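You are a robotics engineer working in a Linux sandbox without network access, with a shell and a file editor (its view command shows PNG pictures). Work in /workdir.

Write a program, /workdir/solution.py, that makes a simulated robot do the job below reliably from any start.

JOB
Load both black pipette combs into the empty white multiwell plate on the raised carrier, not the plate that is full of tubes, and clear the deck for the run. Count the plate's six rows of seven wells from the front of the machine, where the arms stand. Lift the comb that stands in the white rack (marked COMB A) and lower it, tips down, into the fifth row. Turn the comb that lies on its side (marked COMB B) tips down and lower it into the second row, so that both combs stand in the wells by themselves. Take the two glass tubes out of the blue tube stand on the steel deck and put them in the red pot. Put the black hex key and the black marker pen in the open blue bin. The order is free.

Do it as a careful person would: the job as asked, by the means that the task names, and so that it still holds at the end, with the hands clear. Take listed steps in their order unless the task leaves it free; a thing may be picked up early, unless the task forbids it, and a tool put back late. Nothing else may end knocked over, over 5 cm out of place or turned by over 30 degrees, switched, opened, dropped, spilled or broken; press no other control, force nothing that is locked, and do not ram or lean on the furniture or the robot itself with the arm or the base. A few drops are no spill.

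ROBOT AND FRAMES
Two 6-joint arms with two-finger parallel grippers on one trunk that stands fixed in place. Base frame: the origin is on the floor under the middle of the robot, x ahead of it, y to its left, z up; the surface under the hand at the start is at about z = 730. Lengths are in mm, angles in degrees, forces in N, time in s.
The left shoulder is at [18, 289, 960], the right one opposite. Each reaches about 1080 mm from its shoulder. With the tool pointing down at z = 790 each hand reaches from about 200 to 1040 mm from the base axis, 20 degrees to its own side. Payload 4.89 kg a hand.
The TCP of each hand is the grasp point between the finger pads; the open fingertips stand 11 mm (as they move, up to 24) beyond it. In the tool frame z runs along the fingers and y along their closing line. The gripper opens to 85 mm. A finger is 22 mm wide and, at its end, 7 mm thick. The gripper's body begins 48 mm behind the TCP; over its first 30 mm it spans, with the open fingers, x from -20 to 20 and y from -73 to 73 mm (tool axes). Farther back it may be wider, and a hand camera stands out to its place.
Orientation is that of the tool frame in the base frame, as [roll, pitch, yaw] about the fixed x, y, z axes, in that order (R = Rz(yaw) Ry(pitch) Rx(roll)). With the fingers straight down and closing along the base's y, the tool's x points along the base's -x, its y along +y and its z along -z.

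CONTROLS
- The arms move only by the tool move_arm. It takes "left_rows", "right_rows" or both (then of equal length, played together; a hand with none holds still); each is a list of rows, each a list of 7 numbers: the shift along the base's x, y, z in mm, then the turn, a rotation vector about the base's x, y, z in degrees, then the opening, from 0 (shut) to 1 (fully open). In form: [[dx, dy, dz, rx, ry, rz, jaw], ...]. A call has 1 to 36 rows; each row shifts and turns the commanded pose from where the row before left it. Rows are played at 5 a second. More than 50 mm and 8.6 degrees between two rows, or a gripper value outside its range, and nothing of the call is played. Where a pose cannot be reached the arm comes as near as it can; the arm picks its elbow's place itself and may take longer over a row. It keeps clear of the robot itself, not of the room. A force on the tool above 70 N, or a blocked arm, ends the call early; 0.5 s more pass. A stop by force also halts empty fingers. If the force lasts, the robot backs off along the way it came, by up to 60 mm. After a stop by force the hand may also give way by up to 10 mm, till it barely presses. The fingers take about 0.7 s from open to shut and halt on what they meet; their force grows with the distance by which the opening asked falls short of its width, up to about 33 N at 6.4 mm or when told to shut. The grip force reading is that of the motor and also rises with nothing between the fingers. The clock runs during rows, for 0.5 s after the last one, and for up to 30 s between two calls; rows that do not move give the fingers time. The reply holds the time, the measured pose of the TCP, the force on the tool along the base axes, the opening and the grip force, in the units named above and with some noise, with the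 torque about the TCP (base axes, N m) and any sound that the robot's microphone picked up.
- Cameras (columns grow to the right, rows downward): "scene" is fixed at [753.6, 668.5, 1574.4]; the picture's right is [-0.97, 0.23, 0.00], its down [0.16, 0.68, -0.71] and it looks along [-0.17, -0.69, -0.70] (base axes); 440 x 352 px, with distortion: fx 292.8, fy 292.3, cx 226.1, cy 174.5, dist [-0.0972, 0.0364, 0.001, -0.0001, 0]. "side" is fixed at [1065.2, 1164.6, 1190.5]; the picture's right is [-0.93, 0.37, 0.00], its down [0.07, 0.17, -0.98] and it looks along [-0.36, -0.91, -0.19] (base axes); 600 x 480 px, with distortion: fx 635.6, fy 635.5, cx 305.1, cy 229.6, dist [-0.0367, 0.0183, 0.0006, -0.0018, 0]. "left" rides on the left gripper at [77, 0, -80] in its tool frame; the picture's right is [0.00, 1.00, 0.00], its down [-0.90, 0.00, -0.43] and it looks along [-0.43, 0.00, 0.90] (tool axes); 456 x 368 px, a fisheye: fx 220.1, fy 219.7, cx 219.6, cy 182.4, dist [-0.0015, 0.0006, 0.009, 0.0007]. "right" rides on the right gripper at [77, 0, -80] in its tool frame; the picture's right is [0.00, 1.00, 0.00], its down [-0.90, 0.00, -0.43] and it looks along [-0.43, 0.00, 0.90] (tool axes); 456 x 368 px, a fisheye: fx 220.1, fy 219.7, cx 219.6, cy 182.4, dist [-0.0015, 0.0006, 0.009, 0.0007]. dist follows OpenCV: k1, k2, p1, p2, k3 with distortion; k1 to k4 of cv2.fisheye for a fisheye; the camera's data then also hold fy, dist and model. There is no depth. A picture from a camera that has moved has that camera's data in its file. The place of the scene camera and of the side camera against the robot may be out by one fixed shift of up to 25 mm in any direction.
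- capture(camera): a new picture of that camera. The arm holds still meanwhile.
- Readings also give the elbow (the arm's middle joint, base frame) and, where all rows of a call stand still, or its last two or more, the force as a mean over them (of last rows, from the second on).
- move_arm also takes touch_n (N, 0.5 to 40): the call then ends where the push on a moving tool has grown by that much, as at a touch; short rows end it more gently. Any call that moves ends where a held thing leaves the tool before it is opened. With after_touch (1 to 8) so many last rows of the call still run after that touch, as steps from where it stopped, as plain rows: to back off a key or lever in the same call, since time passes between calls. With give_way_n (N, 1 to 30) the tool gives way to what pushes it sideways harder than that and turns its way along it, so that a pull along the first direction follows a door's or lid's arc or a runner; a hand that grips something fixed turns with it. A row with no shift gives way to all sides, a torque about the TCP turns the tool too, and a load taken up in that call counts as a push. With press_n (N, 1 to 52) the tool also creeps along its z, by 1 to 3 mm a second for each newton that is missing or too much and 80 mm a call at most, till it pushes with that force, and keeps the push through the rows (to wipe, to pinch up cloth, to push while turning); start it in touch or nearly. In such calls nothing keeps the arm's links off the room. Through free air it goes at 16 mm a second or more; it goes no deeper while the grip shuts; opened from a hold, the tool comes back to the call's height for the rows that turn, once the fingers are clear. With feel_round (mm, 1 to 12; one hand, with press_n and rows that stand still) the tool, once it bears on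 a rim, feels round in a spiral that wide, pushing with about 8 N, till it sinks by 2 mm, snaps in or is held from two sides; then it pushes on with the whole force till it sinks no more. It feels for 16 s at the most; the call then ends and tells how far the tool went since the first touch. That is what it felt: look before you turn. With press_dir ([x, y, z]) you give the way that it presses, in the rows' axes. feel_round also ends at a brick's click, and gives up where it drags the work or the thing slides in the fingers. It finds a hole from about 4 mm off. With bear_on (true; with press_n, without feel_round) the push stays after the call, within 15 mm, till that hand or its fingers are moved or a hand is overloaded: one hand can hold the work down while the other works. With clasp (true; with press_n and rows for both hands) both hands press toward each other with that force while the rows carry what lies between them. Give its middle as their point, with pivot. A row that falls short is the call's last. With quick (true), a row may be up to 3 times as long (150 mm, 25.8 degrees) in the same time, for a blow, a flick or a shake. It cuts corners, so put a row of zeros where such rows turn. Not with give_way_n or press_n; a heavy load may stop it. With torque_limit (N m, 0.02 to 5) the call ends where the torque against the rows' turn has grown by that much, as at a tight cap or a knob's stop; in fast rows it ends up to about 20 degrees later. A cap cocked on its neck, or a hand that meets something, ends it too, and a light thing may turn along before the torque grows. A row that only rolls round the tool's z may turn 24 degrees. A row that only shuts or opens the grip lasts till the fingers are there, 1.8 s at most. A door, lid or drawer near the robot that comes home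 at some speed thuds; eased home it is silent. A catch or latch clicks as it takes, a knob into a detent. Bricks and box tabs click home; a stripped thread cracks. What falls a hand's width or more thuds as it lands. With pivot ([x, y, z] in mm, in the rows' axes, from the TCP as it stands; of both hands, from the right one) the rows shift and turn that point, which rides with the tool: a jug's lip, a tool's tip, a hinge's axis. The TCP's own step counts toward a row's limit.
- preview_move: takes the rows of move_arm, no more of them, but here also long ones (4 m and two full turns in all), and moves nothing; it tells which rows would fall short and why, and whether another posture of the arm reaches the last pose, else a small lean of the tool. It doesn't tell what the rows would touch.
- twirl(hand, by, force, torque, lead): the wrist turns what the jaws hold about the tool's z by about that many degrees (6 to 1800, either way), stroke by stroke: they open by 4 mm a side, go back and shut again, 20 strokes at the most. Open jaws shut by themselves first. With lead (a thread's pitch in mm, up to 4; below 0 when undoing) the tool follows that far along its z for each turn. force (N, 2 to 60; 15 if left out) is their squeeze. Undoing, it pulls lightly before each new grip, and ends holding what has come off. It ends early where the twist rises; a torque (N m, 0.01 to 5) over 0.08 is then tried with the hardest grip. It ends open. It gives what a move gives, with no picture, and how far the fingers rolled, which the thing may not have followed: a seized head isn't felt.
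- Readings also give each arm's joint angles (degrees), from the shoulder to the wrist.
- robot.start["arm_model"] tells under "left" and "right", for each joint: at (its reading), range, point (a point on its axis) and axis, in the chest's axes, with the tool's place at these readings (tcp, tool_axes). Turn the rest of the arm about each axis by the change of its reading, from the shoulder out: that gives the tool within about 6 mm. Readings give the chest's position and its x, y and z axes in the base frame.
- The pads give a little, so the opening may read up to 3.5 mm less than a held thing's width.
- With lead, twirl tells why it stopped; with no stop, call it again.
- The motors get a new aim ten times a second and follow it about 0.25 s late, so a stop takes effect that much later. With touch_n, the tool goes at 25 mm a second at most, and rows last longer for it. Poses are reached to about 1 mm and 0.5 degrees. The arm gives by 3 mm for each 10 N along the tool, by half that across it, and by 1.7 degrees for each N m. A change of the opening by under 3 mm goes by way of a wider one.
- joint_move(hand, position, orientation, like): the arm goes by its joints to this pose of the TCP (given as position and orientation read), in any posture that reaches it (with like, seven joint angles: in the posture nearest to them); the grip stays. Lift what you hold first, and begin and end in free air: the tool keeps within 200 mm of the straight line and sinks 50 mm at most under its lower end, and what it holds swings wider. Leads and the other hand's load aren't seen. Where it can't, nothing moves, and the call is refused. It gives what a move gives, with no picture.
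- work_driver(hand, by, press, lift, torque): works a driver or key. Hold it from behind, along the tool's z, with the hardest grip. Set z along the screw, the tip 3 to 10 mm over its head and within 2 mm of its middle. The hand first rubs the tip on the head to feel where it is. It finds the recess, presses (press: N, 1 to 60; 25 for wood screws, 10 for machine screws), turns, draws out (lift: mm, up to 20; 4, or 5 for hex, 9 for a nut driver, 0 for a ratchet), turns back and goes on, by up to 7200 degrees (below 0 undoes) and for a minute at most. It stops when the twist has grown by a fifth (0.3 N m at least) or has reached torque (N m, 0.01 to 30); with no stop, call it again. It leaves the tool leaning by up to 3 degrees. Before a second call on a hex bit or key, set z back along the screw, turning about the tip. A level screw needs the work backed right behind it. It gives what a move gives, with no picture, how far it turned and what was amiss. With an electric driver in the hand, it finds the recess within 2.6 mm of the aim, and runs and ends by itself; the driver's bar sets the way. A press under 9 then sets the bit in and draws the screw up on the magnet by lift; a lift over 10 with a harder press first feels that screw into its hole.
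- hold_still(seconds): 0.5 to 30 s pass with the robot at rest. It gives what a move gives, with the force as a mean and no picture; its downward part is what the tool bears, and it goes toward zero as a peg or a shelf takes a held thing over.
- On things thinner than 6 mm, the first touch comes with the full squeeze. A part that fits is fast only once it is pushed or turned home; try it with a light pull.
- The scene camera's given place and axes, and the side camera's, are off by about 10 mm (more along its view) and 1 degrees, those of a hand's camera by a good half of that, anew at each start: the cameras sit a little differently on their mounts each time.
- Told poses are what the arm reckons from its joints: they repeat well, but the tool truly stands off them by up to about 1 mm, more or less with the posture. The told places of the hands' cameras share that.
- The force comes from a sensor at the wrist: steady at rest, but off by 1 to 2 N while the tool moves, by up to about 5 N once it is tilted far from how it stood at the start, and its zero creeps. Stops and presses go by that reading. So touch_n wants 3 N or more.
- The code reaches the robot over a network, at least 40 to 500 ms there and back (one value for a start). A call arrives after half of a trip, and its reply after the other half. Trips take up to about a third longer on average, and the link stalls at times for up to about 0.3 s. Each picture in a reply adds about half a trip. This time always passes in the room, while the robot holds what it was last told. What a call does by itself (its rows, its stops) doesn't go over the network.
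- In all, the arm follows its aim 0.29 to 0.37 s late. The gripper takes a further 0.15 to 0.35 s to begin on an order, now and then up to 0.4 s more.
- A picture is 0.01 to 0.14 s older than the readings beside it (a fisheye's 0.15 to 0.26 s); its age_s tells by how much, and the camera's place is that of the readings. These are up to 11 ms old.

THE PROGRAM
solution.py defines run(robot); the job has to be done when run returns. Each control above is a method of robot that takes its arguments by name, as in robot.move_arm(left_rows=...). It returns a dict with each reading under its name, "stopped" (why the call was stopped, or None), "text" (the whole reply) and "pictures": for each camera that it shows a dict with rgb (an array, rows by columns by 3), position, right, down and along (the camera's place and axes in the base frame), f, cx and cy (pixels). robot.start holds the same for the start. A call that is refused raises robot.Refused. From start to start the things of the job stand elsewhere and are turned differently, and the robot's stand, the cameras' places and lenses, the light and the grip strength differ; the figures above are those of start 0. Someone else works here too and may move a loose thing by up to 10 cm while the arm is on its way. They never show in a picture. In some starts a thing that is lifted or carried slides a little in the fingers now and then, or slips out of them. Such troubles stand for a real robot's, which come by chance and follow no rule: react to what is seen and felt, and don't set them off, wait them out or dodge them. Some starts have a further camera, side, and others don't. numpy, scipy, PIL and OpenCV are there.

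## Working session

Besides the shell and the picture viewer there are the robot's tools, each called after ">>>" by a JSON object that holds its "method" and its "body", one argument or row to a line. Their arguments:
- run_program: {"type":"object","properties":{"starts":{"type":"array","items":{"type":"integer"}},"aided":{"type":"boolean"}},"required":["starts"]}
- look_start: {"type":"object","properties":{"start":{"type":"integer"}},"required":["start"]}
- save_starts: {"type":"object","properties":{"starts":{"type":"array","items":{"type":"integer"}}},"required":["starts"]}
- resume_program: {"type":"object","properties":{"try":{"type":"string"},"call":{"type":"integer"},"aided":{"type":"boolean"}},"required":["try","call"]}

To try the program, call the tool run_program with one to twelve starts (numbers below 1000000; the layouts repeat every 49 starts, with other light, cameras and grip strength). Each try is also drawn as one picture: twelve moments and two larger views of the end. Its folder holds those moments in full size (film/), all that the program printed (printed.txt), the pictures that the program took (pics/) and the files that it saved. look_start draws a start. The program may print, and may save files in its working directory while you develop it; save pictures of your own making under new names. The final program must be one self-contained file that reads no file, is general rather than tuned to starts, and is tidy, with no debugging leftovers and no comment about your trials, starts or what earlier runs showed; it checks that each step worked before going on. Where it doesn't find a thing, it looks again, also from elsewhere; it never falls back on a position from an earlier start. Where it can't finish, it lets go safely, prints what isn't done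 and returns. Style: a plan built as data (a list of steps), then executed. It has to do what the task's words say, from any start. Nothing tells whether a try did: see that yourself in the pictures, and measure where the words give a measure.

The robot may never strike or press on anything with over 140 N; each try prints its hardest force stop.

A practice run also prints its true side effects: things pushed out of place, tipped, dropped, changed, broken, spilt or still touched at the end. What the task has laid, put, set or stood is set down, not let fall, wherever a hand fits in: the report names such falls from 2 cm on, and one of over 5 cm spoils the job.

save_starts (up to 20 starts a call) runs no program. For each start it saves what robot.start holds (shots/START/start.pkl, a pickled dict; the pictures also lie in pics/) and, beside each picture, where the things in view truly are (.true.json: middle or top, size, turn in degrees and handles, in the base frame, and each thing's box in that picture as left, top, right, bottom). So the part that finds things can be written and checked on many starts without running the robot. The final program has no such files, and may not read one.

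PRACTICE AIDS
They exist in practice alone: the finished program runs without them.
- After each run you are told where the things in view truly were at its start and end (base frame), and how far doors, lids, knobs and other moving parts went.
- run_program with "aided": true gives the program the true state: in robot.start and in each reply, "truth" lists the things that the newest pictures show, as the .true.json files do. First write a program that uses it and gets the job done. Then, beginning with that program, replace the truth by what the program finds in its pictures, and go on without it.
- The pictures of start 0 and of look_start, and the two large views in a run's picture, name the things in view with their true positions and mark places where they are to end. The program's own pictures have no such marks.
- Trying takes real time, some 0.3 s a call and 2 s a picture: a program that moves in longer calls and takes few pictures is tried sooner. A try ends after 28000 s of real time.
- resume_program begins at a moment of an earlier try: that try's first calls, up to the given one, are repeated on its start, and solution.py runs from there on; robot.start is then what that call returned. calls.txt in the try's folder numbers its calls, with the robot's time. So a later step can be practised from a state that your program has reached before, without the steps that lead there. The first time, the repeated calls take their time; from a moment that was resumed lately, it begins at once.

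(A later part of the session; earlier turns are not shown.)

```bash
cd /workdir && ls && wc -l src/* && cat mk.sh && cat dev/sub.py
```

```text
__pycache__
dev
mk.sh
pics
runs
shots
solution.py
src
start0
tmp
   140 src/p0_head.py
   310 src/p1_arm.py
   218 src/p2_view.py
   196 src/p3_shape.py
   181 src/p4_things.py
   287 src/p5_cell.py
   726 src/p6_job.py
  2058 total
#!/bin/bash
cd /workdir; cat src/p[0-9]_*.py "$@" > solution.py; python3 -m py_compile solution.py && wc -l solution.py
def sub(p,*pairs):
    p='/workdir/src/'+p; s=open(p).read()
    for a,b in zip(pairs[::2],pairs[1::2]):
        assert s.count(a)==1,(p,a,s.count(a)); s=s.replace(a,b)
    open(p,'w').write(s)
def between(p,a,b,new):
    p='/workdir/src/'+p; s=open(p).read(); i=s.index(a); j=s.index(b,i+1) if b else len(s)
    open(p,'w').write(s[:i]+new+s[j:])
```

```bash
cd /workdir && cat src/p6_job.py
```

```text
# ---------------------------------------------------------------- taking and putting

def roomiest(options, room, enough, what):
    """The first option with enough room, or else the one with the most."""
    best = (0.0, None)
    for option in options:
        best = max(best, (room(option), option), key=lambda pair: pair[0])
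        if best[0] >= enough:
            break
    if best[1] is None:
        raise Failed(f"no room for the hand {what}")
    return best[1]


def resting(point, orientation, width):
    """The tool pose whose fingertips, shut on this width, come down to a point and no lower."""
    sag = 11 * abs(orientation[2, 0]) + (width / 2 + 7) * abs(orientation[2, 1])
    return backed(shift(point + sag * Z) @ orientation, fingertip(width))


def arrive(cell, arm, name, plan, away, look_again):
    """Stand off from a tool pose planned for a thing, until the last pictures show it where it was planned for."""
    for _ in range(4):
        before = cell.poses[name]
        goal = plan(before)
        arm.travel(away(goal))
        seen = look_again(arm.look())
        if not seen and not cell.look_closely(name, arm, look_again):
            raise Failed(f"the {name} is no longer there")
        distance, angle = apart(before, cell.poses[name])
        if distance < 8 and angle < 6:
            goal = cell.poses[name] @ inverse(before) @ goal
            if not seen:
                arm.travel(away(goal))
            return goal
    raise Failed(f"the {name} keeps moving")


def approach(cell, arm, name, plan, opening, look_again=None, away=backed):
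    """Stand over a thing with the fingers open; the grasp for it."""
    cell.use(arm)
    arm.opening = opening
    return arrive(cell, arm, name, plan, lambda grasp: away(grasp, 100),
                  look_again or (lambda view: cell.confirm(name, view)))


def close_in(arm, grasp):
    """Go down to a grasp, ready to stop if something is in the way."""
    arm.line(shift(0.5 * (arm.pose - grasp)[:3, 3]) @ grasp, 20)
    if not arm.feel(grasp, 7.0, 5.0):
        arm.trim(grasp)
    elif apart(arm.pose, grasp)[0] > 4:
        raise Failed("the fingers met something on the way")


def take(cell, arm, name, width, opening):
    """Shut the fingers on a thing toward an opening, and make sure that it is between them."""
    arm.grip(opening)
    for _ in range(3):
        if opening == 0 and arm.read("grasp_force") < 15:          # they stalled short of their full squeeze
            arm.grip(width + 9)
            arm.grip(opening)
    if not arm.grips(width):
        raise Failed(f"the fingers missed the {name}")
    arm.held = Held(name, inverse(arm.pose) @ cell.poses[name], width, [cell.poses[name]])
    cell.note(name, None)


def carry(arm, curve, speed):
    """Take the held thing off its place along a curve of the tool, and remember the way back."""
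    arm.held.way += [curve(part) @ arm.held.pose for part in np.linspace(0, 1, 9)[1:]]
    arm.follow(curve, speed)


def bring(cell, arm, vessel, place, away):
    """Carry the held thing up to a vessel; the tool pose that sets it down in there."""
    def plan(_):
        goal = place()[1]
        if goal is None:
            raise Failed(f"no room for the hand in the {vessel}")
        return goal

    goal = arrive(cell, arm, vessel, plan, away, lambda view: cell.confirm(vessel, view))
    arm.held.free_at = arm.pose[2, 3]
    return goal


def lower(arm, goal, height, margin):
    """Lower the held thing from a height until it rests on the floor of a vessel."""
    arm.trim(lifted(goal, height))
    if not arm.feel(lifted(goal, margin), 8.0, 5.0):
        arm.feel(lifted(goal, -6), 3.5, 1.6)
    if arm.pose[2, 3] - goal[2, 3] > 25:
        raise Failed(f"the {arm.held.name} caught on something above the floor")


def let_go(cell, arm, spare, away):
    """Open the fingers by so much and draw the hand away; the thing is noted where it was let go."""
    held, arm.held = arm.held, None
    cell.note(held.name, arm.pose @ held.pose)
    arm.grip(held.width + spare)
    arm.line(away(arm.pose), 20)


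def leeway(arm, grasp, **options):
    """What a hand or load lacks of a good clearance where it starts; from there it need only get no closer."""
    return max(0.0, 10 - arm.room([grasp], **options))


def nearby(name, pose, xs, ys, swings):
    """The poses of a thing after these shifts and swings on its surface, the least ones first."""
    moves = sorted(itertools.product(xs, ys, swings), key=lambda move: np.hypot(1.3 * move[0], move[1]) + abs(move[2]))
    return [shift(x, y, 0) @ turned(pose, apply(pose, THINGS[name].middle), Z, swing) for x, y, swing in moves]


def plan_slide(arm, name, pose, grasps, gap, places, suits):
    """(grasp in the thing's frame, place) to slide a thing over its surface to the first place that suits."""
    cell, points = arm.cell, THINGS[name].points
    free = dict(gap=gap, ignore=(cell.support(pose)[0], name))
    grasp = roomiest(grasps, lambda grasp: arm.room([backed(grasp, 100), grasp], **free), gap / 3, f"at the {name}")
    grip = inverse(pose) @ grasp
    load = apply(inverse(grip), points)
    cramped, crowded = leeway(arm, grasp, **free), leeway(arm, grasp, load=load, **free)
    started_on_wipe = cell.on_wipe(apply(pose, points))

    def passable(there):
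        if cell.distance(apply(there, points[::3]), free["ignore"]) < 6:
            return False
        swept = np.vstack([apply(blend(grasp, there @ grip, part), load) for part in (0.25, 0.5, 0.75, 1.0)])
        return (started_on_wipe or not cell.on_wipe(swept)) \
            and cell.distance(swept[::3], free["ignore"]) + crowded > 6 and arm.chain.solve(there @ grip) is not None

    def room(there):
        way = [grasp, there @ grip]
        return min(arm.room(way + [backed(way[1], 110)], **free) + cramped, arm.room(way, load=load, **free) + crowded)

    places = itertools.islice(filter(suits, filter(passable, places)), 40)
    return grip, roomiest(places, lambda there: room(there) - 6, 2, f"to slide the {name}")


def slide(cell, arm, there, spare):
    """Slide the held thing over the deck to a new pose, and leave it there."""
    start, goal = arm.pose, there @ inverse(arm.held.pose)
    carry(arm, lambda part: lifted(blend(start, goal, part), min(1.5, 12 * part, 12 - 12 * part)), 10)
    let_go(cell, arm, spare, lambda pose: backed(pose, 110))


def put_back(cell, arm):
    """Take the held thing back the way it came, and set it down."""
    *way, top = [pose @ inverse(arm.held.pose) for pose in arm.held.way]
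    if arm.held.free_at > arm.pose[2, 3]:
        arm.line(lifted(arm.pose, arm.held.free_at - arm.pose[2, 3]), 14)
    try:
        arm.travel(top)
    except Failed:
        if not arm.held:
            raise
        way = [lifted(arm.pose, DECK - arm.pose[2, 3])]
    for pose in way[::-1]:
        if arm.feel(pose, 10.0):
            break
    let_go(cell, arm, 14, lambda pose: backed(pose, 100))


def recover(cell):
    """After a failed step: set down what is held, and get both hands clear."""
    for arm in (cell.left, cell.right):
        try:
            if arm.held:
                put_back(cell, arm)
            elif arm.clearance(arm.joints) < 20 or arm.pose[2, 3] < DECK + 100:
                if arm.gap > arm.opening + 1:
                    arm.grip(arm.gap + 6)
                arm.line(backed(arm.pose, 90), 14)
        except Exception as trouble:
            print(f"{arm.side} arm: {trouble}")


# ---------------------------------------------------------------- pen and key into the bin

class Hold:
    """How to take a thing that lies flat: the points and directions of its bars, its thickness,
    the opening to ask for, and the (lean, roll) of the hand with which it can be lifted or only slid."""

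    def __init__(self, bars, width, opening, lifting, sliding):
        self.bars, self.width, self.opening = bars, width, opening
        self.lifting, self.sliding = list(lifting), list(sliding)
        self.gap = width + 9

    def grasps(self, pose, slants):
        """Grasps with the fingertips on the deck, the most upright and central ones first."""
        options = []
        for (rank, (point, along)), flip, (lean, roll) in itertools.product(enumerate(self.bars), (0, 180), slants):
            orientation = pointing(bearing(pose[:3, :3] @ along) + flip, lean) @ turn(X, roll)
            options.append((abs(lean) + 12 * rank + 2.5 * abs(roll),
                            resting(np.r_[apply(pose, point)[:2], DECK + 0.8], orientation, self.width)))
        return [grasp for _, grasp in sorted(options, key=lambda option: option[0])]


LEANS = (0, 10, -10, 18, -18, 26, -26, 34, -34, 45, -45)
KEY_CORNER = (44.6, 0, 0)
HOLDS = {"pen": Hold([((x, 0, 0), X) for x in (3, 25, -20, 45, -45)], 17.0, 13.0,
                     itertools.product(LEANS[:7], (0, 12, -12)),
                     itertools.product(LEANS, (0, 12, -12, 21, -21, 30, -30))),
         "key": Hold([((x, 0, 0), X) for x in (14, 22, -15, -34)] + [((44.6, 22, 0), Y)], 5.5, 0.0,
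                     [(0, 0)], itertools.product(LEANS, [0]))}


def place_in_bin(cell, arm, name, held, width):
    """(room, tool pose) that lays the thing on the bin's floor with the hand clear of the walls."""
    points, options = apply(held, THINGS[name].points), []
    lean = np.degrees(np.arctan(held[0, 2] / held[2, 2]))          # of the tool, when the thing is level
    for heading, slope, x in itertools.product((180, 0), (0, -8, 8), range(-70, 71, 14)):
        orientation = pointing(heading, lean + slope)
        spread = apply(orientation, points)
        goal = cell.poses["bin"] @ shift(x, 0, FLOOR - spread[:, 2].min()) @ orientation
        joints = arm.chain.solve(goal)
        if joints is not None:
            room = arm.clearance(joints, width + 11, points, ("deck", "pen", "key"))
            beside = arm.clearance(joints, width + 11, points, ("deck", "bin", name))
            options.append((min(room, 4) + 0.1 * min(beside, 8) - 0.1 * abs(slope) - 0.001 * abs(x), room, goal))
    for _, room, goal in sorted(options, key=lambda option: -option[0])[:8]:
        if arm.room([lifted(goal, 150), goal], gap=width, load=points, ignore=("deck", "pen", "key")) > room - 1:
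            return room, goal
    return -np.inf, None


def rocking(grasp, key):
    """The tool's curve that rocks an upright pinch toward the key's corner, with the fingertips on the deck."""
    tip = apply(grasp, (0, 0, fingertip(0)))
    axis = np.cross(Z, grasp[:3, 0]) * np.sign(grasp[:3, 0] @ (apply(key, KEY_CORNER) - tip))
    return lambda part: lifted(turned(grasp, tip, axis, 15 * part), 11 * np.sin(np.radians(15 * part)))


def lifting_room(arm, name, pose, grasp):
    way = [backed(grasp, 100), grasp] + [rocking(grasp, pose)(1.0)] * (name == "key")
    free = dict(gap=HOLDS[name].gap, ignore=("deck", name))
    at_end = arm.room(way[-1:], **free)
    return (at_end if at_end < 2.5 else arm.room(way, **free)) - 2.5


def lifting_grasp(cell, arm, name, pose):
    """A grasp across a thing that lies on the deck, from which it can also be laid in the bin."""
    hold = HOLDS[name]

    def room(grasp):
        here = lifting_room(arm, name, pose, grasp)
        return here if here <= 0 else min(here, 3 * place_in_bin(cell, arm, name, inverse(grasp) @ pose, hold.width)[0])

    return roomiest(hold.grasps(pose, hold.lifting), room, 9, f"at the {name}")


def pinch(cell, arm, name, plan):
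    """Shut the fingers on a flat thing while their tips bear on the deck."""
    hold = HOLDS[name]
    grasp = approach(cell, arm, name, plan, hold.gap)
    close_in(arm, lifted(grasp, 6))
    arm.feel(lifted(grasp, -5), 4.0, 1.0)
    if arm.pose[2, 3] > grasp[2, 3] + 3.5:
        raise Failed(f"the fingers came down on top of the {name}")
    arm.press(2.5)
    take(cell, arm, name, hold.width, hold.opening)


def seat_key(arm):
    """The pads first hold the key by two edges; rocking them rolls it onto its flats, which hold well."""
    across_edges = arm.gap
    arm.press(4.5)                          # or the fingertips would climb onto the key
    for _ in range(3):
        curve = rocking(arm.pose, arm.pose @ arm.held.pose)
        arm.follow(curve, 10, settle=2)
        arm.follow(lambda part: curve(1 - part), 10, settle=2)
        if arm.gap < across_edges - 0.55:
            break
    arm.press(-4.5)


def slide_clear(cell, arm, name):
    """Slide a flat thing away from what keeps the hand from lifting it."""
    def liftable(there):
        return any(lifting_room(arm, name, there, grasp) > 12 for grasp in hold.grasps(there, [(0, 0)])[:6])

    hold, pose = HOLDS[name], cell.poses[name]
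    places = nearby(name, pose, range(-240, 121, 20), range(-200, 201, 20), range(-90, 91, 30))
    grip, there = plan_slide(arm, name, pose, hold.grasps(pose, hold.sliding), hold.gap, places, liftable)
    pinch(cell, arm, name, lambda now: now @ grip)
    slide(cell, arm, there, 8)


def within_bin(cell, points):
    return (np.abs(apply(inverse(cell.poses["bin"]), points)[..., :2]) < (112, 69)).all(-1)


def lies_in_bin(cell, name):
    """Look into the bin for a thing."""
    thing, arm = THINGS[name], cell.use(cell.right)
    for spin in (0, 70, -70):
        view = cell.look_at(arm, apply(cell.poses["bin"], (0, 0, FLOOR)), 280, spin)
        if view and cell.confirm("bin", view):
            fits = [thing.spot(cell.covered(name, [view]), rest, DECK + FLOOR,
                               lambda points: within_bin(cell, points)) for rest in thing.rests]
            if cell.accept(name, *best_fit(fits), 0.8):
                return True
    return False


def lay_in_bin(cell, arm):
    """Look at the bin from beside it, so that the held thing does not hang over its floor, then lay that in."""
    def beside(goal):
        above = lifted(goal, 150)
        sides = sorted((shift(side * cell.poses["bin"][:3, 1]) @ above for side in (130, -130)),
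                       key=lambda pose: apart(pose, arm.pose)[0])
        return roomiest(sides + [above], lambda pose: arm.room([pose, above]), 10, "over the bin")

    held = arm.held
    goal = bring(cell, arm, "bin", lambda: place_in_bin(cell, arm, held.name, held.pose, held.width), beside)
    start = arm.pose
    arm.follow(lambda part: lifted(blend(start, lifted(goal, 150), min(1.0, 2.7 * part)),
                                   -106 * max(0.0, 1.5 * part - 0.5)), 24, settle=1)
    lower(arm, goal, 44, 10)
    let_go(cell, arm, 11, lambda pose: lifted(pose, 150))


def stow(cell, name):
    """Take the pen or the key from the deck and lay it in the bin."""
    if cell.poses["bin"] is None:
        cell.locate("bin")
    if within_bin(cell, cell.whereabouts(name)) and lies_in_bin(cell, name):
        return
    try:
        cell.locate(name)
    except Lost:
        if lies_in_bin(cell, name):
            return
        raise
    arm = cell.use(cell.arm_for(name))
    try:
        lifting_grasp(cell, arm, name, cell.poses[name])
< truncated lines 341-427 >
...tubes_in_pot, (0.0, None)
    for height, flip, lean, heading in itertools.product((0, 12, 24), (0, 180), (7, 16, 25, 34, 42),
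                                                         (0, 30, -30, 60, -60, 90, -90, 135, -135, 180)):
        goal = (cell.poses["pot"] @ turn(Z, heading) @ shift(max(17 - 1.15 * lean, -27) * side, 0, FLOOR + height)
                @ turn(Y, lean * side) @ turn(Z, flip - bearing(-held[0, :3])) @ inverse(held))
        way, hand = [lifted(goal, 110), goal], dict(gap=width + 8, load=np.zeros((0, 3)))
        joints = arm.chain.solve(goal) if goal[2, 2] < -0.7 else None
        if joints is not None and 6 * arm.clearance(joints, ignore=("deck", "tube"), **hand) > best[0]:
            room = min(arm.room(way, ignore=("deck", "pot", "tube"), **hand),
                       6 * arm.room(way, ignore=("deck", "tube"), **hand))
            best = max(best, (room, goal), key=lambda option: option[0])
            if room > 12:
                break
    return best


def one_more_in_pot(cell, arm):
    """Look whether more of the pot's red inside is paled by glass than before."""
    for spin in (0, 70):
        view = cell.look_at(arm, apply(cell.poses["pot"], (0, 0, 80)), 190, spin)
        if view and cell.confirm("pot", view):
            mouth = box_points((-40, -40, 80), (40, 40, 80), 1.0)
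            mouth = apply(cell.poses["pot"], mouth[np.hypot(mouth[:, 0], mouth[:, 1]) < 40])
            colours = pick(view.layers(1.0), view.project(mouth[view.shows(mouth)]))
            pale = np.mean(colours[:, RED] < 0.45 * colours[:, GREY])
            if pale > cell.glass_in_pot + 0.035:
                cell.tubes_in_pot, cell.glass_in_pot = cell.tubes_in_pot + 1, pale
                return True
    return False


def discard_tube(cell):
    """Put one more tube into the pot: from the stand, or from the deck if it has fallen."""
    arm = cell.use(cell.right)
    if cell.poses["pot"] is None:
        cell.locate("pot", arm)
    if "tube" in cell.lost and one_more_in_pot(cell, arm):
        return
    (draw_tube if tube_in_stand(cell, arm) else pick_up_tube)(cell, arm)
    goal = bring(cell, arm, "pot", lambda: place_in_pot(cell, arm, arm.held.pose, arm.held.width),
                 lambda pose: lifted(pose, 110))
    lower(arm, goal, 110, 15)
    let_go(cell, arm, 8, lambda pose: lifted(pose, 110))
    pose = cell.poses["tube"]
    cell.note("tube", None)
    if not one_more_in_pot(cell, arm):
        cell.lose("tube", pose)
        raise Failed("the tube is not to be seen in the pot")


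# ---------------------------------------------------------------- combs into the plate

HOVER = WELL_TOP - WELL_BOTTOM + 22


def seats(cell, row):
    """Frames to stand a comb in, the best first: its row, or the rack to take it anew from there.

    A comb leans toward its back plate, so both combs should have it on the same side.
    """
    in_rack = cell.rack @ shift(-RACK_ROWS, 0, -RACK_DEPTH)
    return [frame @ turn(Z, facing) for facing in (0, 180) for frame in (cell.row(row), in_rack)]


def seat_room(arm, name, held, frame, spare=12):
    """The room that the arm has to stand a comb, held so, in a frame, with some reach to spare."""
    points, goal = apply(held, COMB.points), frame @ inverse(held)
    if arm.chain.solve(arm.farther(lifted(goal, HOVER), spare)) is None:
        return -np.inf
    above = arm.room([lifted(goal, HOVER + 30), lifted(goal, HOVER)], gap=25, load=points, ignore=(name,))
    return above if above <= 0 else min(above, arm.room([lifted(goal, HOVER), goal, backed(goal, 70)],
                                                        gap=45, load=points[:0], ignore=(name,)))


def take_standing(cell, name, row):
    """Draw a comb straight up out of the holes it stands in; (arm, frame to stand it in)."""
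    def room(option):
        grip, frame = option
        grasp = cell.poses[name] @ grip
        here = arm.room([backed(grasp, 100), grasp, lifted(grasp, 120)], gap=55, ignore=(name,))
        return here if here <= 0 else min(here, seat_room(arm, name, inverse(grip), frame))

    arm = cell.use(cell.right)
    grip, frame = roomiest([(shift(HANDLE_X, 0, 147) @ pointing(heading + facing, lean),
                             cell.row(row) @ turn(Z, facing)) for facing in (0, 180)
                            for lean in (45, 55, 35, 65) for heading in (30, 20, 40, 10)], room, 15, f"at {name}")
    close_in(arm, approach(cell, arm, name, lambda pose: pose @ grip, 55, lambda view: cell.accept(
        name, *cell.standing(name, [view], cell.poses[name]), 0.85)))
    take(cell, arm, name, 25, 0)
    start, comb = arm.pose, arm.pose @ arm.held.pose
    pivot, axis = apply(comb, (0, 0, 18)), unit(np.cross(comb[:3, 2], Z))
    carry(arm, lambda part: lifted(turned(start, pivot, axis, tilt(comb) * min(1.0, 4 * part)), 120 * part), 12)
    return arm, frame


def lying_grasp(cell, pose, lean, roll=0):
    """A grasp from above on the handle of a lying comb, leaning toward its end and rolled about it."""
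    orientation = turn(pose[:3, 2], roll) @ pointing(bearing(pose[:3, 2]), lean + 90 - tilt(pose))
    tips = apply(pose, (HANDLE_X, 0, 136 + 0.27 * abs(lean))) + 10 * orientation[:3, 2]
    return resting(np.r_[tips[:2], max(tips[2] - 5, cell.support(pose)[1] + 2)], orientation, 25)


def tipping(cell, pose, grasp):
    """The tool's curve that tips a lying comb up, borne by the deck at first, and then lifts it."""
    middle, axis = apply(pose, (HANDLE_X, 0, 83)), unit(np.cross(pose[:3, 2], Z))
    spare = 2 if COMB.lowest(pose) < DECK + 3 and abs(tilt(pose) - 88) < 6 else 60
    lift = 120 if cell.support(pose)[0] == "deck" else 0

    def curve(part):
        comb = turned(pose, middle, axis, tilt(pose) * part)
        rise = COMB.lowest(pose) - COMB.lowest(comb) + spare * part
        return lifted(comb, rise + lift * max(0.0, (part - 0.55) / 0.45) ** 1.5) @ inverse(pose) @ grasp

    return curve


def tipping_room(arm, name, pose, slant):
    grasp = lying_grasp(arm.cell, pose, *slant)
    if arm.chain.solve(lifted(grasp, 100)) is None:
        return -np.inf
    way = list(map(tipping(arm.cell, pose, grasp), np.linspace(0, 1, 7)))
    free, load = dict(gap=40, ignore=(arm.cell.support(pose)[0], name)), apply(inverse(grasp) @ pose, COMB.points)
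    room = arm.room([lifted(grasp, 100)] + way, **free)
    return room if room <= 0 else min(room, 6 + arm.room(way, load=load, **free) + leeway(arm, grasp, load=load, **free))


def glass_grasps(cell, pose):
    """Grasps on one tube of a lying comb, for when its handle is out of reach."""
    for lean, y, spin in itertools.product((0, 12, 24, 36, 48, 60, -15, -30), sorted(WELLS.holes[:7, 1], key=abs), (0, 180)):
        orientation = pointing(bearing(pose[:3, 2]), lean + 90 - tilt(pose), spin)
        tips = apply(pose, (0, y, 39 if lean >= 0 else 33)) + 5 * orientation[:3, 2]
        yield resting(np.r_[tips[:2], max(tips[2] - 4, cell.support(pose)[1] + 2)], orientation, 14.6)


def slide_comb(cell, arm, name, slant):
    """Slide a lying comb to where the arm can tip it up, or at least take its handle; True if there is a way."""
    pose = cell.poses[name]
    surface = cell.support(pose)[0]
    places = nearby(name, pose, range(-350, 151, 25), range(-150, 201, 25), range(-180, 180, 15))
    if surface == "carrier":
        places = [there for there in places if np.abs(apply(inverse(cell.plate) @ there, (0, 0, 85))[:2]).max() < 80]

    def can_tip(there):
        return all(tipping_room(arm, name, arm.farther(there, more), slant) > 15 for more in (12, 0))

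    def can_take(there):
        grasp = lying_grasp(cell, there, 0)
        return arm.room([backed(grasp, 100), grasp], gap=45, ignore=(surface, name)) > 20

    ways = [([lying_grasp(cell, pose, lean) for lean in (0, 8, 16, 22, 28, -10, -22, -35, -50)], 25, 45, 0, can_tip),
            ([] if can_take(pose) else glass_grasps(cell, pose), 14.6, 18, 10, can_take)]
    for grasps, width, gap, opening, suits in ways:
        try:
            grip, there = plan_slide(arm, name, pose, grasps, gap, places, suits)
        except Failed:
            continue
        close_in(arm, approach(cell, arm, name, lambda now: now @ grip, gap))
        take(cell, arm, name, width, opening)
        slide(cell, arm, there, gap - width)
        return True
    return False


def take_lying(cell, name, row):
    """Turn a lying comb tips down by its handle; (arm, frame to stand it in).

    If it lies out of reach for that, it is only slid to a better place, and the result is None.
    """
    pose, near = cell.poses[name], cell.arm_for(name)
    sliding = (False, True) if cell.on_wipe(apply(pose, COMB.points)) else (True,)
    for may_slide, frame, arm in itertools.product(sliding, seats(cell, row), (near, cell.other(near))):
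        rooms = {(lean, roll): seat_room(arm, name, inverse(lying_grasp(cell, pose, lean, roll)) @ pose, frame)
                 for leans in ((-16, -20), (-35,), (-50,)) for roll in (0, 6, -6, 11, -11) for lean in leans}
        slants = sorted((slant for slant in rooms if rooms[slant] > 2), key=lambda slant: -min(rooms[slant], 12))
        for slant in slants:
            if tipping_room(arm, name, pose, slant) > 8:
                close_in(arm, approach(cell, arm, name, lambda now: lying_grasp(cell, now, *slant), 40, away=lifted))
                take(cell, arm, name, 25, 0)
                carry(arm, tipping(cell, arm.pose @ arm.held.pose, arm.pose), 12)
                return arm, frame
        if may_slide and slants and slide_comb(cell, arm, name, slants[0]):
            return None
    raise Failed(f"no way to take {name} as it lies")


def measure_held_comb(arm):
    """See how the comb sits in the fingers now: its handle can slide, swing and spin between the pads."""
    view, held, handle = arm.look(), arm.held.pose, np.array([HANDLE_X, 0, 145])
    pinch = shift(apply(held, handle) * (X + Z)) @ turn(Y, bearing(held[[2, 0], 2]))
    about = arm.pose @ pinch
    moves = np.array(list(itertools.product((0, -3, 3, -6, 6), [0], (0, 3, 6, *range(-3, -28, -3)),
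                                            [0], sorted(range(-15, 16, 3), key=abs), (0, -5, 5))), float)
    trials = moved(about @ turn(Z, bearing(held[:3, 0] @ pinch[:3, :3])) @ shift(-handle), moves, about)
    starts = [0]
    for k in np.argsort(-COMB.shape.agreement([view], trials, 0.4)):
        if len(starts) < 6 and np.abs(moves[starts] - moves[k]).sum(1).min() > 8.5:
            starts.append(k)
    score, pose = best_fit(COMB.shape.search([view], trials[k], [2, 0.4, 2, 0.3, 2, 3], about) for k in starts)
    if score < COMB.least:
        arm.stay()
        raise Failed(f"{arm.held.name} is not to be seen in the hand")
    arm.held.pose = inverse(arm.pose) @ pose


def seat(arm, frame):
    """Lower the held comb into a row of holes until its tips rest on their bottoms."""
    measure_held_comb(arm)
    if seat_room(arm, arm.held.name, arm.held.pose, frame, 0) <= 0:
        raise Failed("no room for the hand over the holes")
    arm.travel(lifted(frame, HOVER + 15) @ inverse(arm.held.pose))
    for dx, dy in ((0, 0), (0, 0), (2.5, 0), (-2.5, 0), (0, 2.5), (0, -2.5), (5, 0), (-5, 0)):
        aim = shift(dx, dy, 0) @ frame
        for _ in range(3):
            measure_held_comb(arm)
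            distance, angle = apart(arm.pose @ arm.held.pose, lifted(aim, HOVER))
            arm.line(lifted(aim, HOVER) @ inverse(arm.held.pose), 10, settle=2)
            if distance < 2 and angle < 1.5:
                break
        goal = aim @ inverse(arm.held.pose)
        arm.trim(lifted(goal, HOVER))
        arm.held.free_at = arm.pose[2, 3]
        arm.feel(lifted(goal, -8), 6.0, 2.5)
        if arm.pose[2, 3] - goal[2, 3] < 6:
            return
        arm.line(lifted(goal, HOVER), 8, settle=2)
    raise Failed("the tips do not go into the holes")


def stands_in_row(cell, name, row):
    """Look whether a comb stands in its row, down to the bottom of the wells."""
    frame = cell.row(row)
    if np.linalg.norm((cell.whereabouts(name) - frame[:3, 3])[:2]) > 60:
        return False
    arm = cell.use(cell.arm_for(name))
    for spin in (0, 40, -40):
        view = cell.look_at(arm, apply(frame, (0, 0, 100)), 230, spin)
        if view:
            score, pose = best_fit(cell.standing(name, [view], frame @ turn(Z, facing) @ turn(Y, 6))
                                   for facing in (0, 180))
            miss = np.abs(apply(inverse(frame), pose[:3, 3]))
            if (miss < (8, 6, 6)).all() and tilt(pose) < 13 and cell.accept(name, score, pose, 0.85):
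                return True
    return False


def load_comb(cell, name, row):
    """Bring a comb, wherever it stands or lies, to stand in its row."""
    for _ in range(6):
        if stands_in_row(cell, name, row):
            return
        if cell.poses.get(name) is None or tilt(cell.poses[name]) > 45:
            cell.locate(name)
        taken = (take_standing if tilt(cell.poses[name]) <= 45 else take_lying)(cell, name, row)
        if taken:
            seat(*taken)
            let_go(cell, taken[0], 20, lambda pose: backed(pose, 70))
    raise Failed(f"{name} is not seen standing in row {row}")


# ---------------------------------------------------------------- the plan

# (title, action, its arguments, whether the later steps depend on it)
PLAN = [("find the empty plate", Cell.find_plate, (), True),
        ("find the rack", Cell.find_rack, (), True),
        ("survey the deck", Cell.survey, (), True),
        ("first tube into the pot", discard_tube, (), False),
        ("second tube into the pot", discard_tube, (), False),
        ("hex key into the bin", stow, ("key",), False),
        ("marker pen into the bin", stow, ("pen",), False),
        ("comb A into the fifth row", load_comb, ("comb A", 5), False),
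        ("comb B into the second row", load_comb, ("comb B", 2), False),
        ("comb A still in its row", load_comb, ("comb A", 5), False),
        ("left hand clear", lambda cell: cell.park(cell.left), (), False),
        ("right hand clear", lambda cell: cell.park(cell.right), (), False)]


def attempt(cell, title, action, arguments):
    """Try a step up to eight times, or until two searches have failed; True if it worked."""
    left = 8
    while left > 0:
        try:
            action(cell, *arguments)
            print(f"done: {title}")
            return True
        except Exception as trouble:
            print(f"{title}: {trouble}")
            left -= 4 if isinstance(trouble, Lost) else 1
            recover(cell)
    return False


def run(robot):
    cell, undone = Cell(robot), []
    for number, (title, action, arguments, vital) in enumerate(PLAN):
        if not attempt(cell, title, action, arguments):
            undone.append(title)
            if vital:
                undone += [step[0] for step in PLAN[number + 1:]]
                break
    print("not done: " + "; ".join(undone) if undone else "the job is done")
```

```bash
cd /workdir && sed -n 338,430p src/p6_job.py
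```

```text
    arm = cell.use(cell.arm_for(name))
    try:
        lifting_grasp(cell, arm, name, cell.poses[name])
    except Failed:
        slide_clear(cell, arm, name)
    pinch(cell, arm, name, lambda pose: lifting_grasp(cell, arm, name, pose))
    if name == "key":
        seat_key(arm)
    start = arm.pose
    carry(arm, lambda part: backed(start, 100 * part), 20)
    lay_in_bin(cell, arm)
    if not lies_in_bin(cell, name):
        raise Failed(f"the {name} is not to be seen in the bin")


# ---------------------------------------------------------------- tubes into the pot

STAND_HOLES = [(0, 36.0 * k, 11) for k in range(-2, 3)]          # where a tube's tip rests


def fit_tube(cell, views, guess):
    """(score, pose) of a tube that stands in a hole near a guess."""
    return TUBE.shape.search(cell.covered("tube", views), guess, [0.7, 0.7, 1, 3, 3, 0], guess @ shift(0, 0, 25))


def tube_in_stand(cell, arm):
    """Look from two sides for a tube in the stand; True if there is one."""
    stand = cell.locate("stand", arm)
    views = [arm.look_from(viewpoint(apply(stand, (0, 0, 70)), distance, pointing(heading, lean))
                           for lean in (12, 24) for distance in (200, 250)) for heading in (-35, 35)]
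    fits = [fit_tube(cell, list(filter(None, views)), stand @ shift(hole)) for hole in STAND_HOLES]
    return cell.accept("tube", *best_fit(fits))


def draw_tube(cell, arm):
    """Take a tube by its flange and draw it out of the stand."""
    def plan(pose):
        options = [resting(apply(pose, (0, 0, 78)), pointing(heading, lean), 23)
                   for lean in (0, 10, 20) for heading in (0, 30, -30, 60, -60, 90, -90)]
        return roomiest(options, lambda grasp: arm.room([backed(grasp, 100), grasp], gap=44, ignore=("tube",)),
                        15, "at the tube")

    close_in(arm, approach(cell, arm, "tube", plan, 44, lambda view: cell.accept(
        "tube", *fit_tube(cell, [view], cell.poses["tube"]), 0.7)))
    take(cell, arm, "tube", 23, 18.5)
    start = arm.pose
    carry(arm, lambda part: lifted(start, 100 * part), 12)


def find_lying_tube(cell, arm):
    """The pose of a tube that has fallen on the deck."""
    def tubes_near(point, distance, spins, reach):
        views = list(filter(None, [cell.look_at(arm, point, distance, spin) for spin in spins]))
        for view in views:
            view.covers = cell.around("tube") + cell.obstacles.get("pen", []) + cell.obstacles.get("key", [])
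        return lying_tubes(views, point, reach)

    for point in cell.lookouts("tube"):
        for rough, guess in tubes_near(point, 330, (0, 70), 200)[:2]:
            if rough > 0.32:
                likeness, pose = tubes_near(apply(guess, TUBE.middle), 230, (-50, 0, 50), 40)[0]
                if likeness > 0.45:
                    return pose
    raise Lost("a tube is nowhere to be seen")


def pick_up_tube(cell, arm):
    """Take a lying tube aslant, so that one end of it can go down into the pot."""
    found = find_lying_tube(cell, arm)

    def room(option):
        pose, grasp = option
        here = arm.room([backed(grasp, 100), grasp], gap=30, ignore=("deck", "tube"))
        return here if here <= 0 else min(here, place_in_pot(cell, arm, inverse(grasp) @ pose, 15)[0])

    pose, grasp = roomiest([(pose, resting(np.r_[apply(pose, (0, 0, 72 + 0.3 * lean))[:2], DECK + 2.5],
                                           pointing(bearing(pose[:3, 2]), lean), 15))
                            for lean in (-50, -40, -30, -20, -10)
                            for pose in (found, found @ shift(0, 0, 92) @ turn(X, 180))], room, 8, "at the lying tube")
    cell.note("tube", pose)
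    arm.opening = 30
    arm.travel(backed(grasp, 100))
    close_in(arm, grasp)
    take(cell, arm, "tube", 15, 10.0)
    carry(arm, lambda part: backed(grasp, 100 * part), 14)


def place_in_pot(cell, arm, held, width):
    """(room, tool pose) that stands a tube in the pot as low as the hand fits, leaning away from the one before."""
    side, best = (-1) ** cell.tubes_in_pot, (0.0, None)
    for height, flip, lean, heading in itertools.product((0, 12, 24), (0, 180), (7, 16, 25, 34, 42),
                                                         (0, 30, -30, 60, -60, 90, -90, 135, -135, 180)):
        goal = (cell.poses["pot"] @ turn(Z, heading) @ shift(max(17 - 1.15 * lean, -27) * side, 0, FLOOR + height)
```

```bash
cd /workdir && cat src/p5_cell.py
```

```text
# ---------------------------------------------------------------- what the robot knows of the deck

THINGS = {"bin": BIN, "pot": POT, "stand": STAND, "pen": PEN, "key": KEY, "tube": TUBE,
          "comb A": COMB, "comb B": COMB}

# The machine as boxes in the frame of the empty plate's wells, and the rack in that of its free holes
MACHINE = {"carrier": [((-140, -385, -52), (140, 128, 14)), ((-98, -430, -260), (140, 30, -52))],
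           "conveyor": [((195, -600, -70), (420, 900, 43)), ((145, -600, -260), (195, 130, -17)),
                        ((145, 505, -260), (195, 900, -17))],
           "under the conveyor": [((195, -600, -260), (420, 900, -70))],
           "panel": [((-285, -800, -260), (0, -505, -147))],
           "left end": [((0, 640, -260), (420, 1000, -107)), ((-280, 700, -260), (0, 900, -217)),
                        ((-280, 880, -260), (0, 1100, 3))]}
WIPE = ((-284, 188, -270), (-128, 347, -252))
ABOVE_PLATE = ((-130, -130, 0), (170, 130, 170))
RACK = ((-88, -112, -44), (32, 112, 0))
WELL_TOP, WELL_BOTTOM = 12.0, -24.0           # from the level at which the wells look dark
RACK_ROWS, RACK_DEPTH = 68.0, 38.0

# Where the cameras look first, and the hand attitudes (heading, lean, spin) that calibrate them
PLATE_LOOKOUTS = [(830, -180), (890, -240), (890, -110), (750, -240), (750, -110), (830, 20), (830, -380)]
RACK_LOOKOUTS = [(680, 340), (720, 260), (720, 420), (600, 340), (780, 340), (660, 160), (660, 520)]
SURVEY_LOOKOUTS = [(450, -430), (450, -130), (660, -130), (470, 150), (640, -450), (680, 150)]
REAR_LOOKOUTS = [(880, 100), (880, 380), (470, 420), (670, 400), (800, -120)]
PLATE_ATTITUDES = [(0, 20, -130), (-30, 30, -100), (30, 30, -100), (-60, 30, -160),
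                   (0, 30, 100), (0, 15, 140), (90, 30, 120)]
RACK_ATTITUDES = [(0, 25, -90, -25), (-90, 30, -90, -25), (180, 30, -60, -25), (0, -22, 0, 0),
                  (180, 30, 60, 25), (135, 30, 90, 25), (0, 25, 90, 25)]


class Cell:
    """The two arms, and the poses of all that has been found so far."""

    def __init__(self, robot):
        self.robot, self.reading = robot, robot.start
        self.left, self.right = Arm(self, "left"), Arm(self, "right")
        self.plate, self.rack = None, None
        self.poses, self.lost = {}, {}
        self.tubes_in_pot, self.glass_in_pot = 0, 0.0
        self.obstacles = {"deck": [Obstacle(np.eye(4), (150, -1500, 0), (1600, 1500, DECK))],
                          "unseen deck": [Obstacle(np.eye(4), (280, -1500, 0), (1600, 1500, DECK + 170))],
                          "unseen machine": [Obstacle(np.eye(4), (600, -700, 0), (1600, 20, DECK + 290))]}

    def other(self, arm):
        return self.left if arm is self.right else self.right

    def note(self, name, pose):
        """Remember where a thing is; None if it is in a hand or lost."""
        self.poses[name] = pose
        self.obstacles[name] = [] if pose is None else [Obstacle(pose, *box) for box in THINGS[name].bulk]

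    def lose(self, name, pose):
        """Forget a thing, but not where it was last."""
        self.lost[name] = apply(pose, THINGS[name].middle)
        self.note(name, None)
        if THINGS[name] is COMB and self.lost[name][2] > self.plate[2, 3]:
            self.obstacles[name] = [Obstacle(self.plate, *ABOVE_PLATE)]

    def whereabouts(self, name):
        pose = self.poses.get(name)
        return self.lost.get(name, self.rack[:3, 3]) if pose is None else apply(pose, THINGS[name].middle)

    def arm_for(self, name):
        """The nearer arm for a comb; for the rest the right one, as far as it reaches well."""
        left, right = (np.linalg.norm((self.whereabouts(name) - arm.chain.base)[:2])
                       for arm in (self.left, self.right))
        return self.right if right < left or (right < 800 and THINGS[name] is not COMB) else self.left

    def distance(self, balls, ignore):
        """The least distance of some points or balls (x, y, z, radius) from the obstacles."""
        return min((obstacle.distance(balls[:, :3]) - balls[:, 3:].sum(1)).min()
                   for name, group in self.obstacles.items() if name not in ignore for obstacle in group)

    def support(self, pose):
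        """The name and the height of the surface that a thing lies on."""
        top = self.plate[2, 3] + WELL_TOP
        return ("carrier", top) if pose[2, 3] > top - 40 else ("deck", DECK)

    def on_wipe(self, points):
        """Whether these points of a thing would drag the paper wipe along."""
        return Obstacle(self.plate, *WIPE).distance(points).min() < 0

    def around(self, name):
        """The obstacles that can hide a thing or be in its place."""
        skip = (name, "deck", "unseen deck", "under the conveyor", "key", "tube")
        return [box for key, group in self.obstacles.items() if key not in skip for box in group]

    def covered(self, name, views):
        for view in views:
            view.covers = self.around(name)
        return views

    def park(self, arm):
        side = 1 if arm is self.left else -1
        goal = shift(320, 600 * side, 1180) @ pointing(20 * side)
        if apart(arm.pose, goal)[0] > 30:
            arm.travel(goal, settle=0)

    def use(self, arm):
        self.park(self.other(arm))
        return arm

    def look_at(self, arm, point, distance, spin=0):
        """A picture of a point from above, with the least lean that the arm's reach allows."""
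        heading = arm.heading(point)
        return arm.look_from(viewpoint(point, distance + more, pointing(heading + veer, lean, spin))
                             for lean in (0, 12, 24, 36, 48) for more in (0, 60) for veer in (0, 25, -25))

    # -- the fixed things, which also calibrate the cameras

    def _calibrate(self, arm, grid, lookouts, viewpoints):
        for lookout in lookouts:
            view = arm.look_from(lookout)
            rough = grid.find(view) if view else None
            if rough is not None:
                views = [view] + [arm.look_from(choices) for choices in viewpoints(rough[:3, 3])]
                try:
                    pose, arm.mount = grid.calibrate([view for view in views if view])
                    return pose
                except Failed as trouble:
                    print(f"{arm.side} camera: {trouble}")
        raise Failed("no grid of holes found")

    def find_plate(self):
        def above(point, heading, lean, spin):
            return [shift(point) @ pointing(heading, lean + more, spin) @ shift(-LENS) for more in (0, 6, 12)]

        self.plate = self._calibrate(
            self.use(self.right), WELLS,
            [above((x, y, DECK + 550), 0, 20, -130) for x, y in PLATE_LOOKOUTS],
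            lambda middle: [above(middle + (-5, 0, 230), *attitude) for attitude in PLATE_ATTITUDES])
        del self.obstacles["unseen machine"]
        self.obstacles.update({name: [Obstacle(self.plate, *box) for box in boxes]
                               for name, boxes in MACHINE.items()})

    def find_rack(self):
        self.rack = self._calibrate(
            self.use(self.left), RACK_HOLES,
            [[shift(x, y, DECK + 420) @ pointing(0, -12) @ shift(-LENS)] for x, y in RACK_LOOKOUTS],
            lambda middle: [[viewpoint(middle, distance, pointing(*attitude[:3]), 10, attitude[3])
                             for distance in (260, 300, 340)] for attitude in RACK_ATTITUDES])
        self.obstacles["rack"] = [Obstacle(self.rack, *RACK)]
        for name, point, distance in (("comb A", apply(self.rack, (-RACK_ROWS, 0, 60)), 260),
                                      ("comb B", np.array([*REAR_LOOKOUTS[0], DECK]), 380)):
            self.lost[name] = point
            view = self.look_at(self.left, point, distance)
            if view:
                self.accept(name, *(self.in_rack(name, view) if name == "comb A" else self.lying(name, [view])))

    def row(self, number):
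        """The frame of a comb that stands upright in this row, counted from the front."""
        return self.plate @ shift(WELLS.holes[7 * (number - 1), 0], 0, WELL_BOTTOM)

    # -- the loose things

    def accept(self, name, score, pose, part=1.0):
        """Note a fit if it is good enough; True if it is."""
        good = score > part * THINGS[name].least
        if good:
            self.note(name, pose)
        return good

    def standing(self, name, views, guess):
        """(score, pose) of a comb that stands in holes near a guess."""
        return COMB.shape.search(self.covered(name, views), guess, [3, 2, 3, 0.7, 6, 1.5], guess @ shift(0, 0, 35))

    def in_holes(self, name, view, rows, depth):
        """(score, pose) of a comb that stands or leans in one of these rows of holes."""
        self.covered(name, [view])
        guesses = []
        for row, facing in itertools.product(rows, (0, 180)):
            poses = [row @ turn(Z, facing) @ shift(0.25 * lean, 0, 0) @ turn(Y, lean)
                     @ shift(0, 0, 0.2 * abs(lean) - depth) for lean in range(-35, 36, 5)]
            guesses += sorted(((COMB.shape.agreement([view], pose[None], 1.0)[0], pose) for pose in poses),
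                              key=lambda guess: -guess[0])[:2]
        guesses.sort(key=lambda guess: -guess[0])
        return best_fit(self.standing(name, [view], pose) for _, pose in guesses[:10])

    def in_rack(self, name, view):
        return self.in_holes(name, view, [self.rack @ shift(-RACK_ROWS, 0, 0), self.rack], RACK_DEPTH)

    def in_plate(self, name, view):
        depth = WELL_TOP - WELL_BOTTOM
        return self.in_holes(name, view, [lifted(self.row(number), depth) for number in range(1, 7)], depth)

    def across_rack(self, name, view):
        """(score, pose) of a comb that lies on the rack or against it."""
        self.covered(name, [view])
        guesses = []
        for facing, lean, x in itertools.product((0, 180), range(-120, 121, 10), range(-210, 151, 10)):
            attitude = turn(Z, facing) @ turn(Y, lean) @ shift(-COMB.middle)
            points = apply(attitude, COMB.points)
            borne = (RACK[0][0] < points[:, 0] + x) & (points[:, 0] + x < RACK[1][0])
            heights = points[:, 2] - np.where(borne, RACK[1][2], RACK[0][2])
            feet = points[heights < heights.min() + 8, 0]
            if borne[heights < heights.min() + 8].any() and feet.min() < 0 < feet.max():
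                trials = np.array([self.rack @ placed(x, y, -heights.min(), yaw) @ attitude
                                   for y in sorted(range(-80, 81, 8), key=abs)
                                   for yaw in sorted(range(-20, 21, 4), key=abs)])
                value = COMB.shape.agreement([view], trials, 1.0)
                guesses.append((value.max(), trials[value.argmax()]))
        guesses.sort(key=lambda guess: -guess[0])
        return best_fit(COMB.track([view], guess, 1.2, free=True) for _, guess in guesses[:8])

    def lying(self, name, views):
        """(score, pose) of a thing that is anywhere on the open deck in these pictures."""
        def allowed(points):
            room = np.min([box.distance(points) for box in self.around(name)], axis=0)
            return (room > -2) & (points[:, 0] > 200) & (np.hypot(points[:, 0], points[:, 1]) < 1200)

        thing = THINGS[name]
        return best_fit(thing.spot(self.covered(name, views), rest, DECK, allowed) for rest in thing.rests)

    def on_top(self, name, view, middle):
        """(score, pose) of a comb that lies on a raised surface, near its middle."""
        return best_fit(COMB.spot(self.covered(name, [view]), rest, middle[2],
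                                  lambda points: np.linalg.norm((points - middle)[:, :2], axis=1) < 220)
                        for rest in COMB.rests)

    def spot(self, name, view, part=1.0):
        """Look for a thing anywhere in a picture; True if it is there."""
        def overlooks(frame):
            return np.linalg.norm((view.eye - frame[:3, 3])[:2]) < min(300, view.eye[2] - frame[2, 3])

        fits = [self.lying(name, [view])]
        if THINGS[name] is COMB:
            if overlooks(self.rack):
                fits += [self.in_rack(name, view), self.across_rack(name, view),
                         self.on_top(name, view, apply(self.rack, (-30, 0, 0)))]
            if overlooks(self.plate):
                fits += [self.in_plate(name, view), self.on_top(name, view, apply(self.plate, (0, 0, WELL_TOP)))]
            fits = [COMB.settle([view], *fit) for fit in fits if fit[0] > 0.6 * COMB.least]
        return self.accept(name, *best_fit(fits), part)

    def confirm(self, name, view):
        """Find a thing again in a picture, where it was or anywhere else; True if it is there."""
        score, pose = THINGS[name].track(self.covered(name, [view]), self.poses[name])
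        if THINGS[name] is COMB:
            more, free = COMB.settle([view], 0.0, pose)
            if more > score + 0.03 or abs(COMB.lowest(pose) - DECK) > 0.1:
                score, pose = more, free
        return self.accept(name, score, pose, 0.8 if THINGS[name].shape.slim else 1.0) or self.spot(name, view)

    def survey(self):
        """Find the loose things in pictures of the whole deck."""
        arm, views = self.use(self.right), []
        for x, y in SURVEY_LOOKOUTS:
            views += filter(None, [self.look_at(arm, np.array([x, y, DECK]), 420)])
            if len(views) >= 4 and all([self.accept(name, *self.lying(name, views))
                                        for name in ("bin", "pot", "stand")]):
                break
        else:
            raise Failed("the bin, the pot and the stand were not all seen")
        self.obstacles.pop("unseen deck", None)
        for name in ("pen", "key"):
            self.accept(name, *self.lying(name, views))

    def lookouts(self, name):
        """The points to search for a thing, beginning where it was last."""
        last = np.r_[self.whereabouts(name)[:2], DECK]
        points = [last] + [np.array([x, y, DECK]) for x, y in SURVEY_LOOKOUTS + REAR_LOOKOUTS]
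        points += [apply(self.plate, (30, 0, -60))] * (THINGS[name] is COMB)
        return sorted(points, key=lambda point: np.linalg.norm((point - last)[:2]))

    def look_closely(self, name, arm, finder=None):
        """Find a thing again from near by; True if it is there."""
        if self.poses.get(name) is not None:
            for distance, spin in ((180, 0), (330, 60)):
                view = self.look_at(self.use(arm or self.arm_for(name)), self.whereabouts(name),
                                    distance + THINGS[name].radius, spin)
                if view and (finder(view) if finder else self.confirm(name, view)):
                    return True
            self.lose(name, self.poses[name])
        return False

    def locate(self, name, arm=None):
        """The pose of a thing from a close picture; it is searched for if it isn't where it was."""
        if self.look_closely(name, arm):
            return self.poses[name]
        for spin, point in itertools.product((0, 70), self.lookouts(name)):
            view = self.look_at(self.use(arm or (self.left if point[1] > 0 else self.right)), point, 380, spin)
            if view and self.spot(name, view, 0.85) and self.look_closely(name, arm):
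                return self.poses[name]
        self.note(name, None)
        raise Lost(f"the {name} is nowhere to be seen")
```

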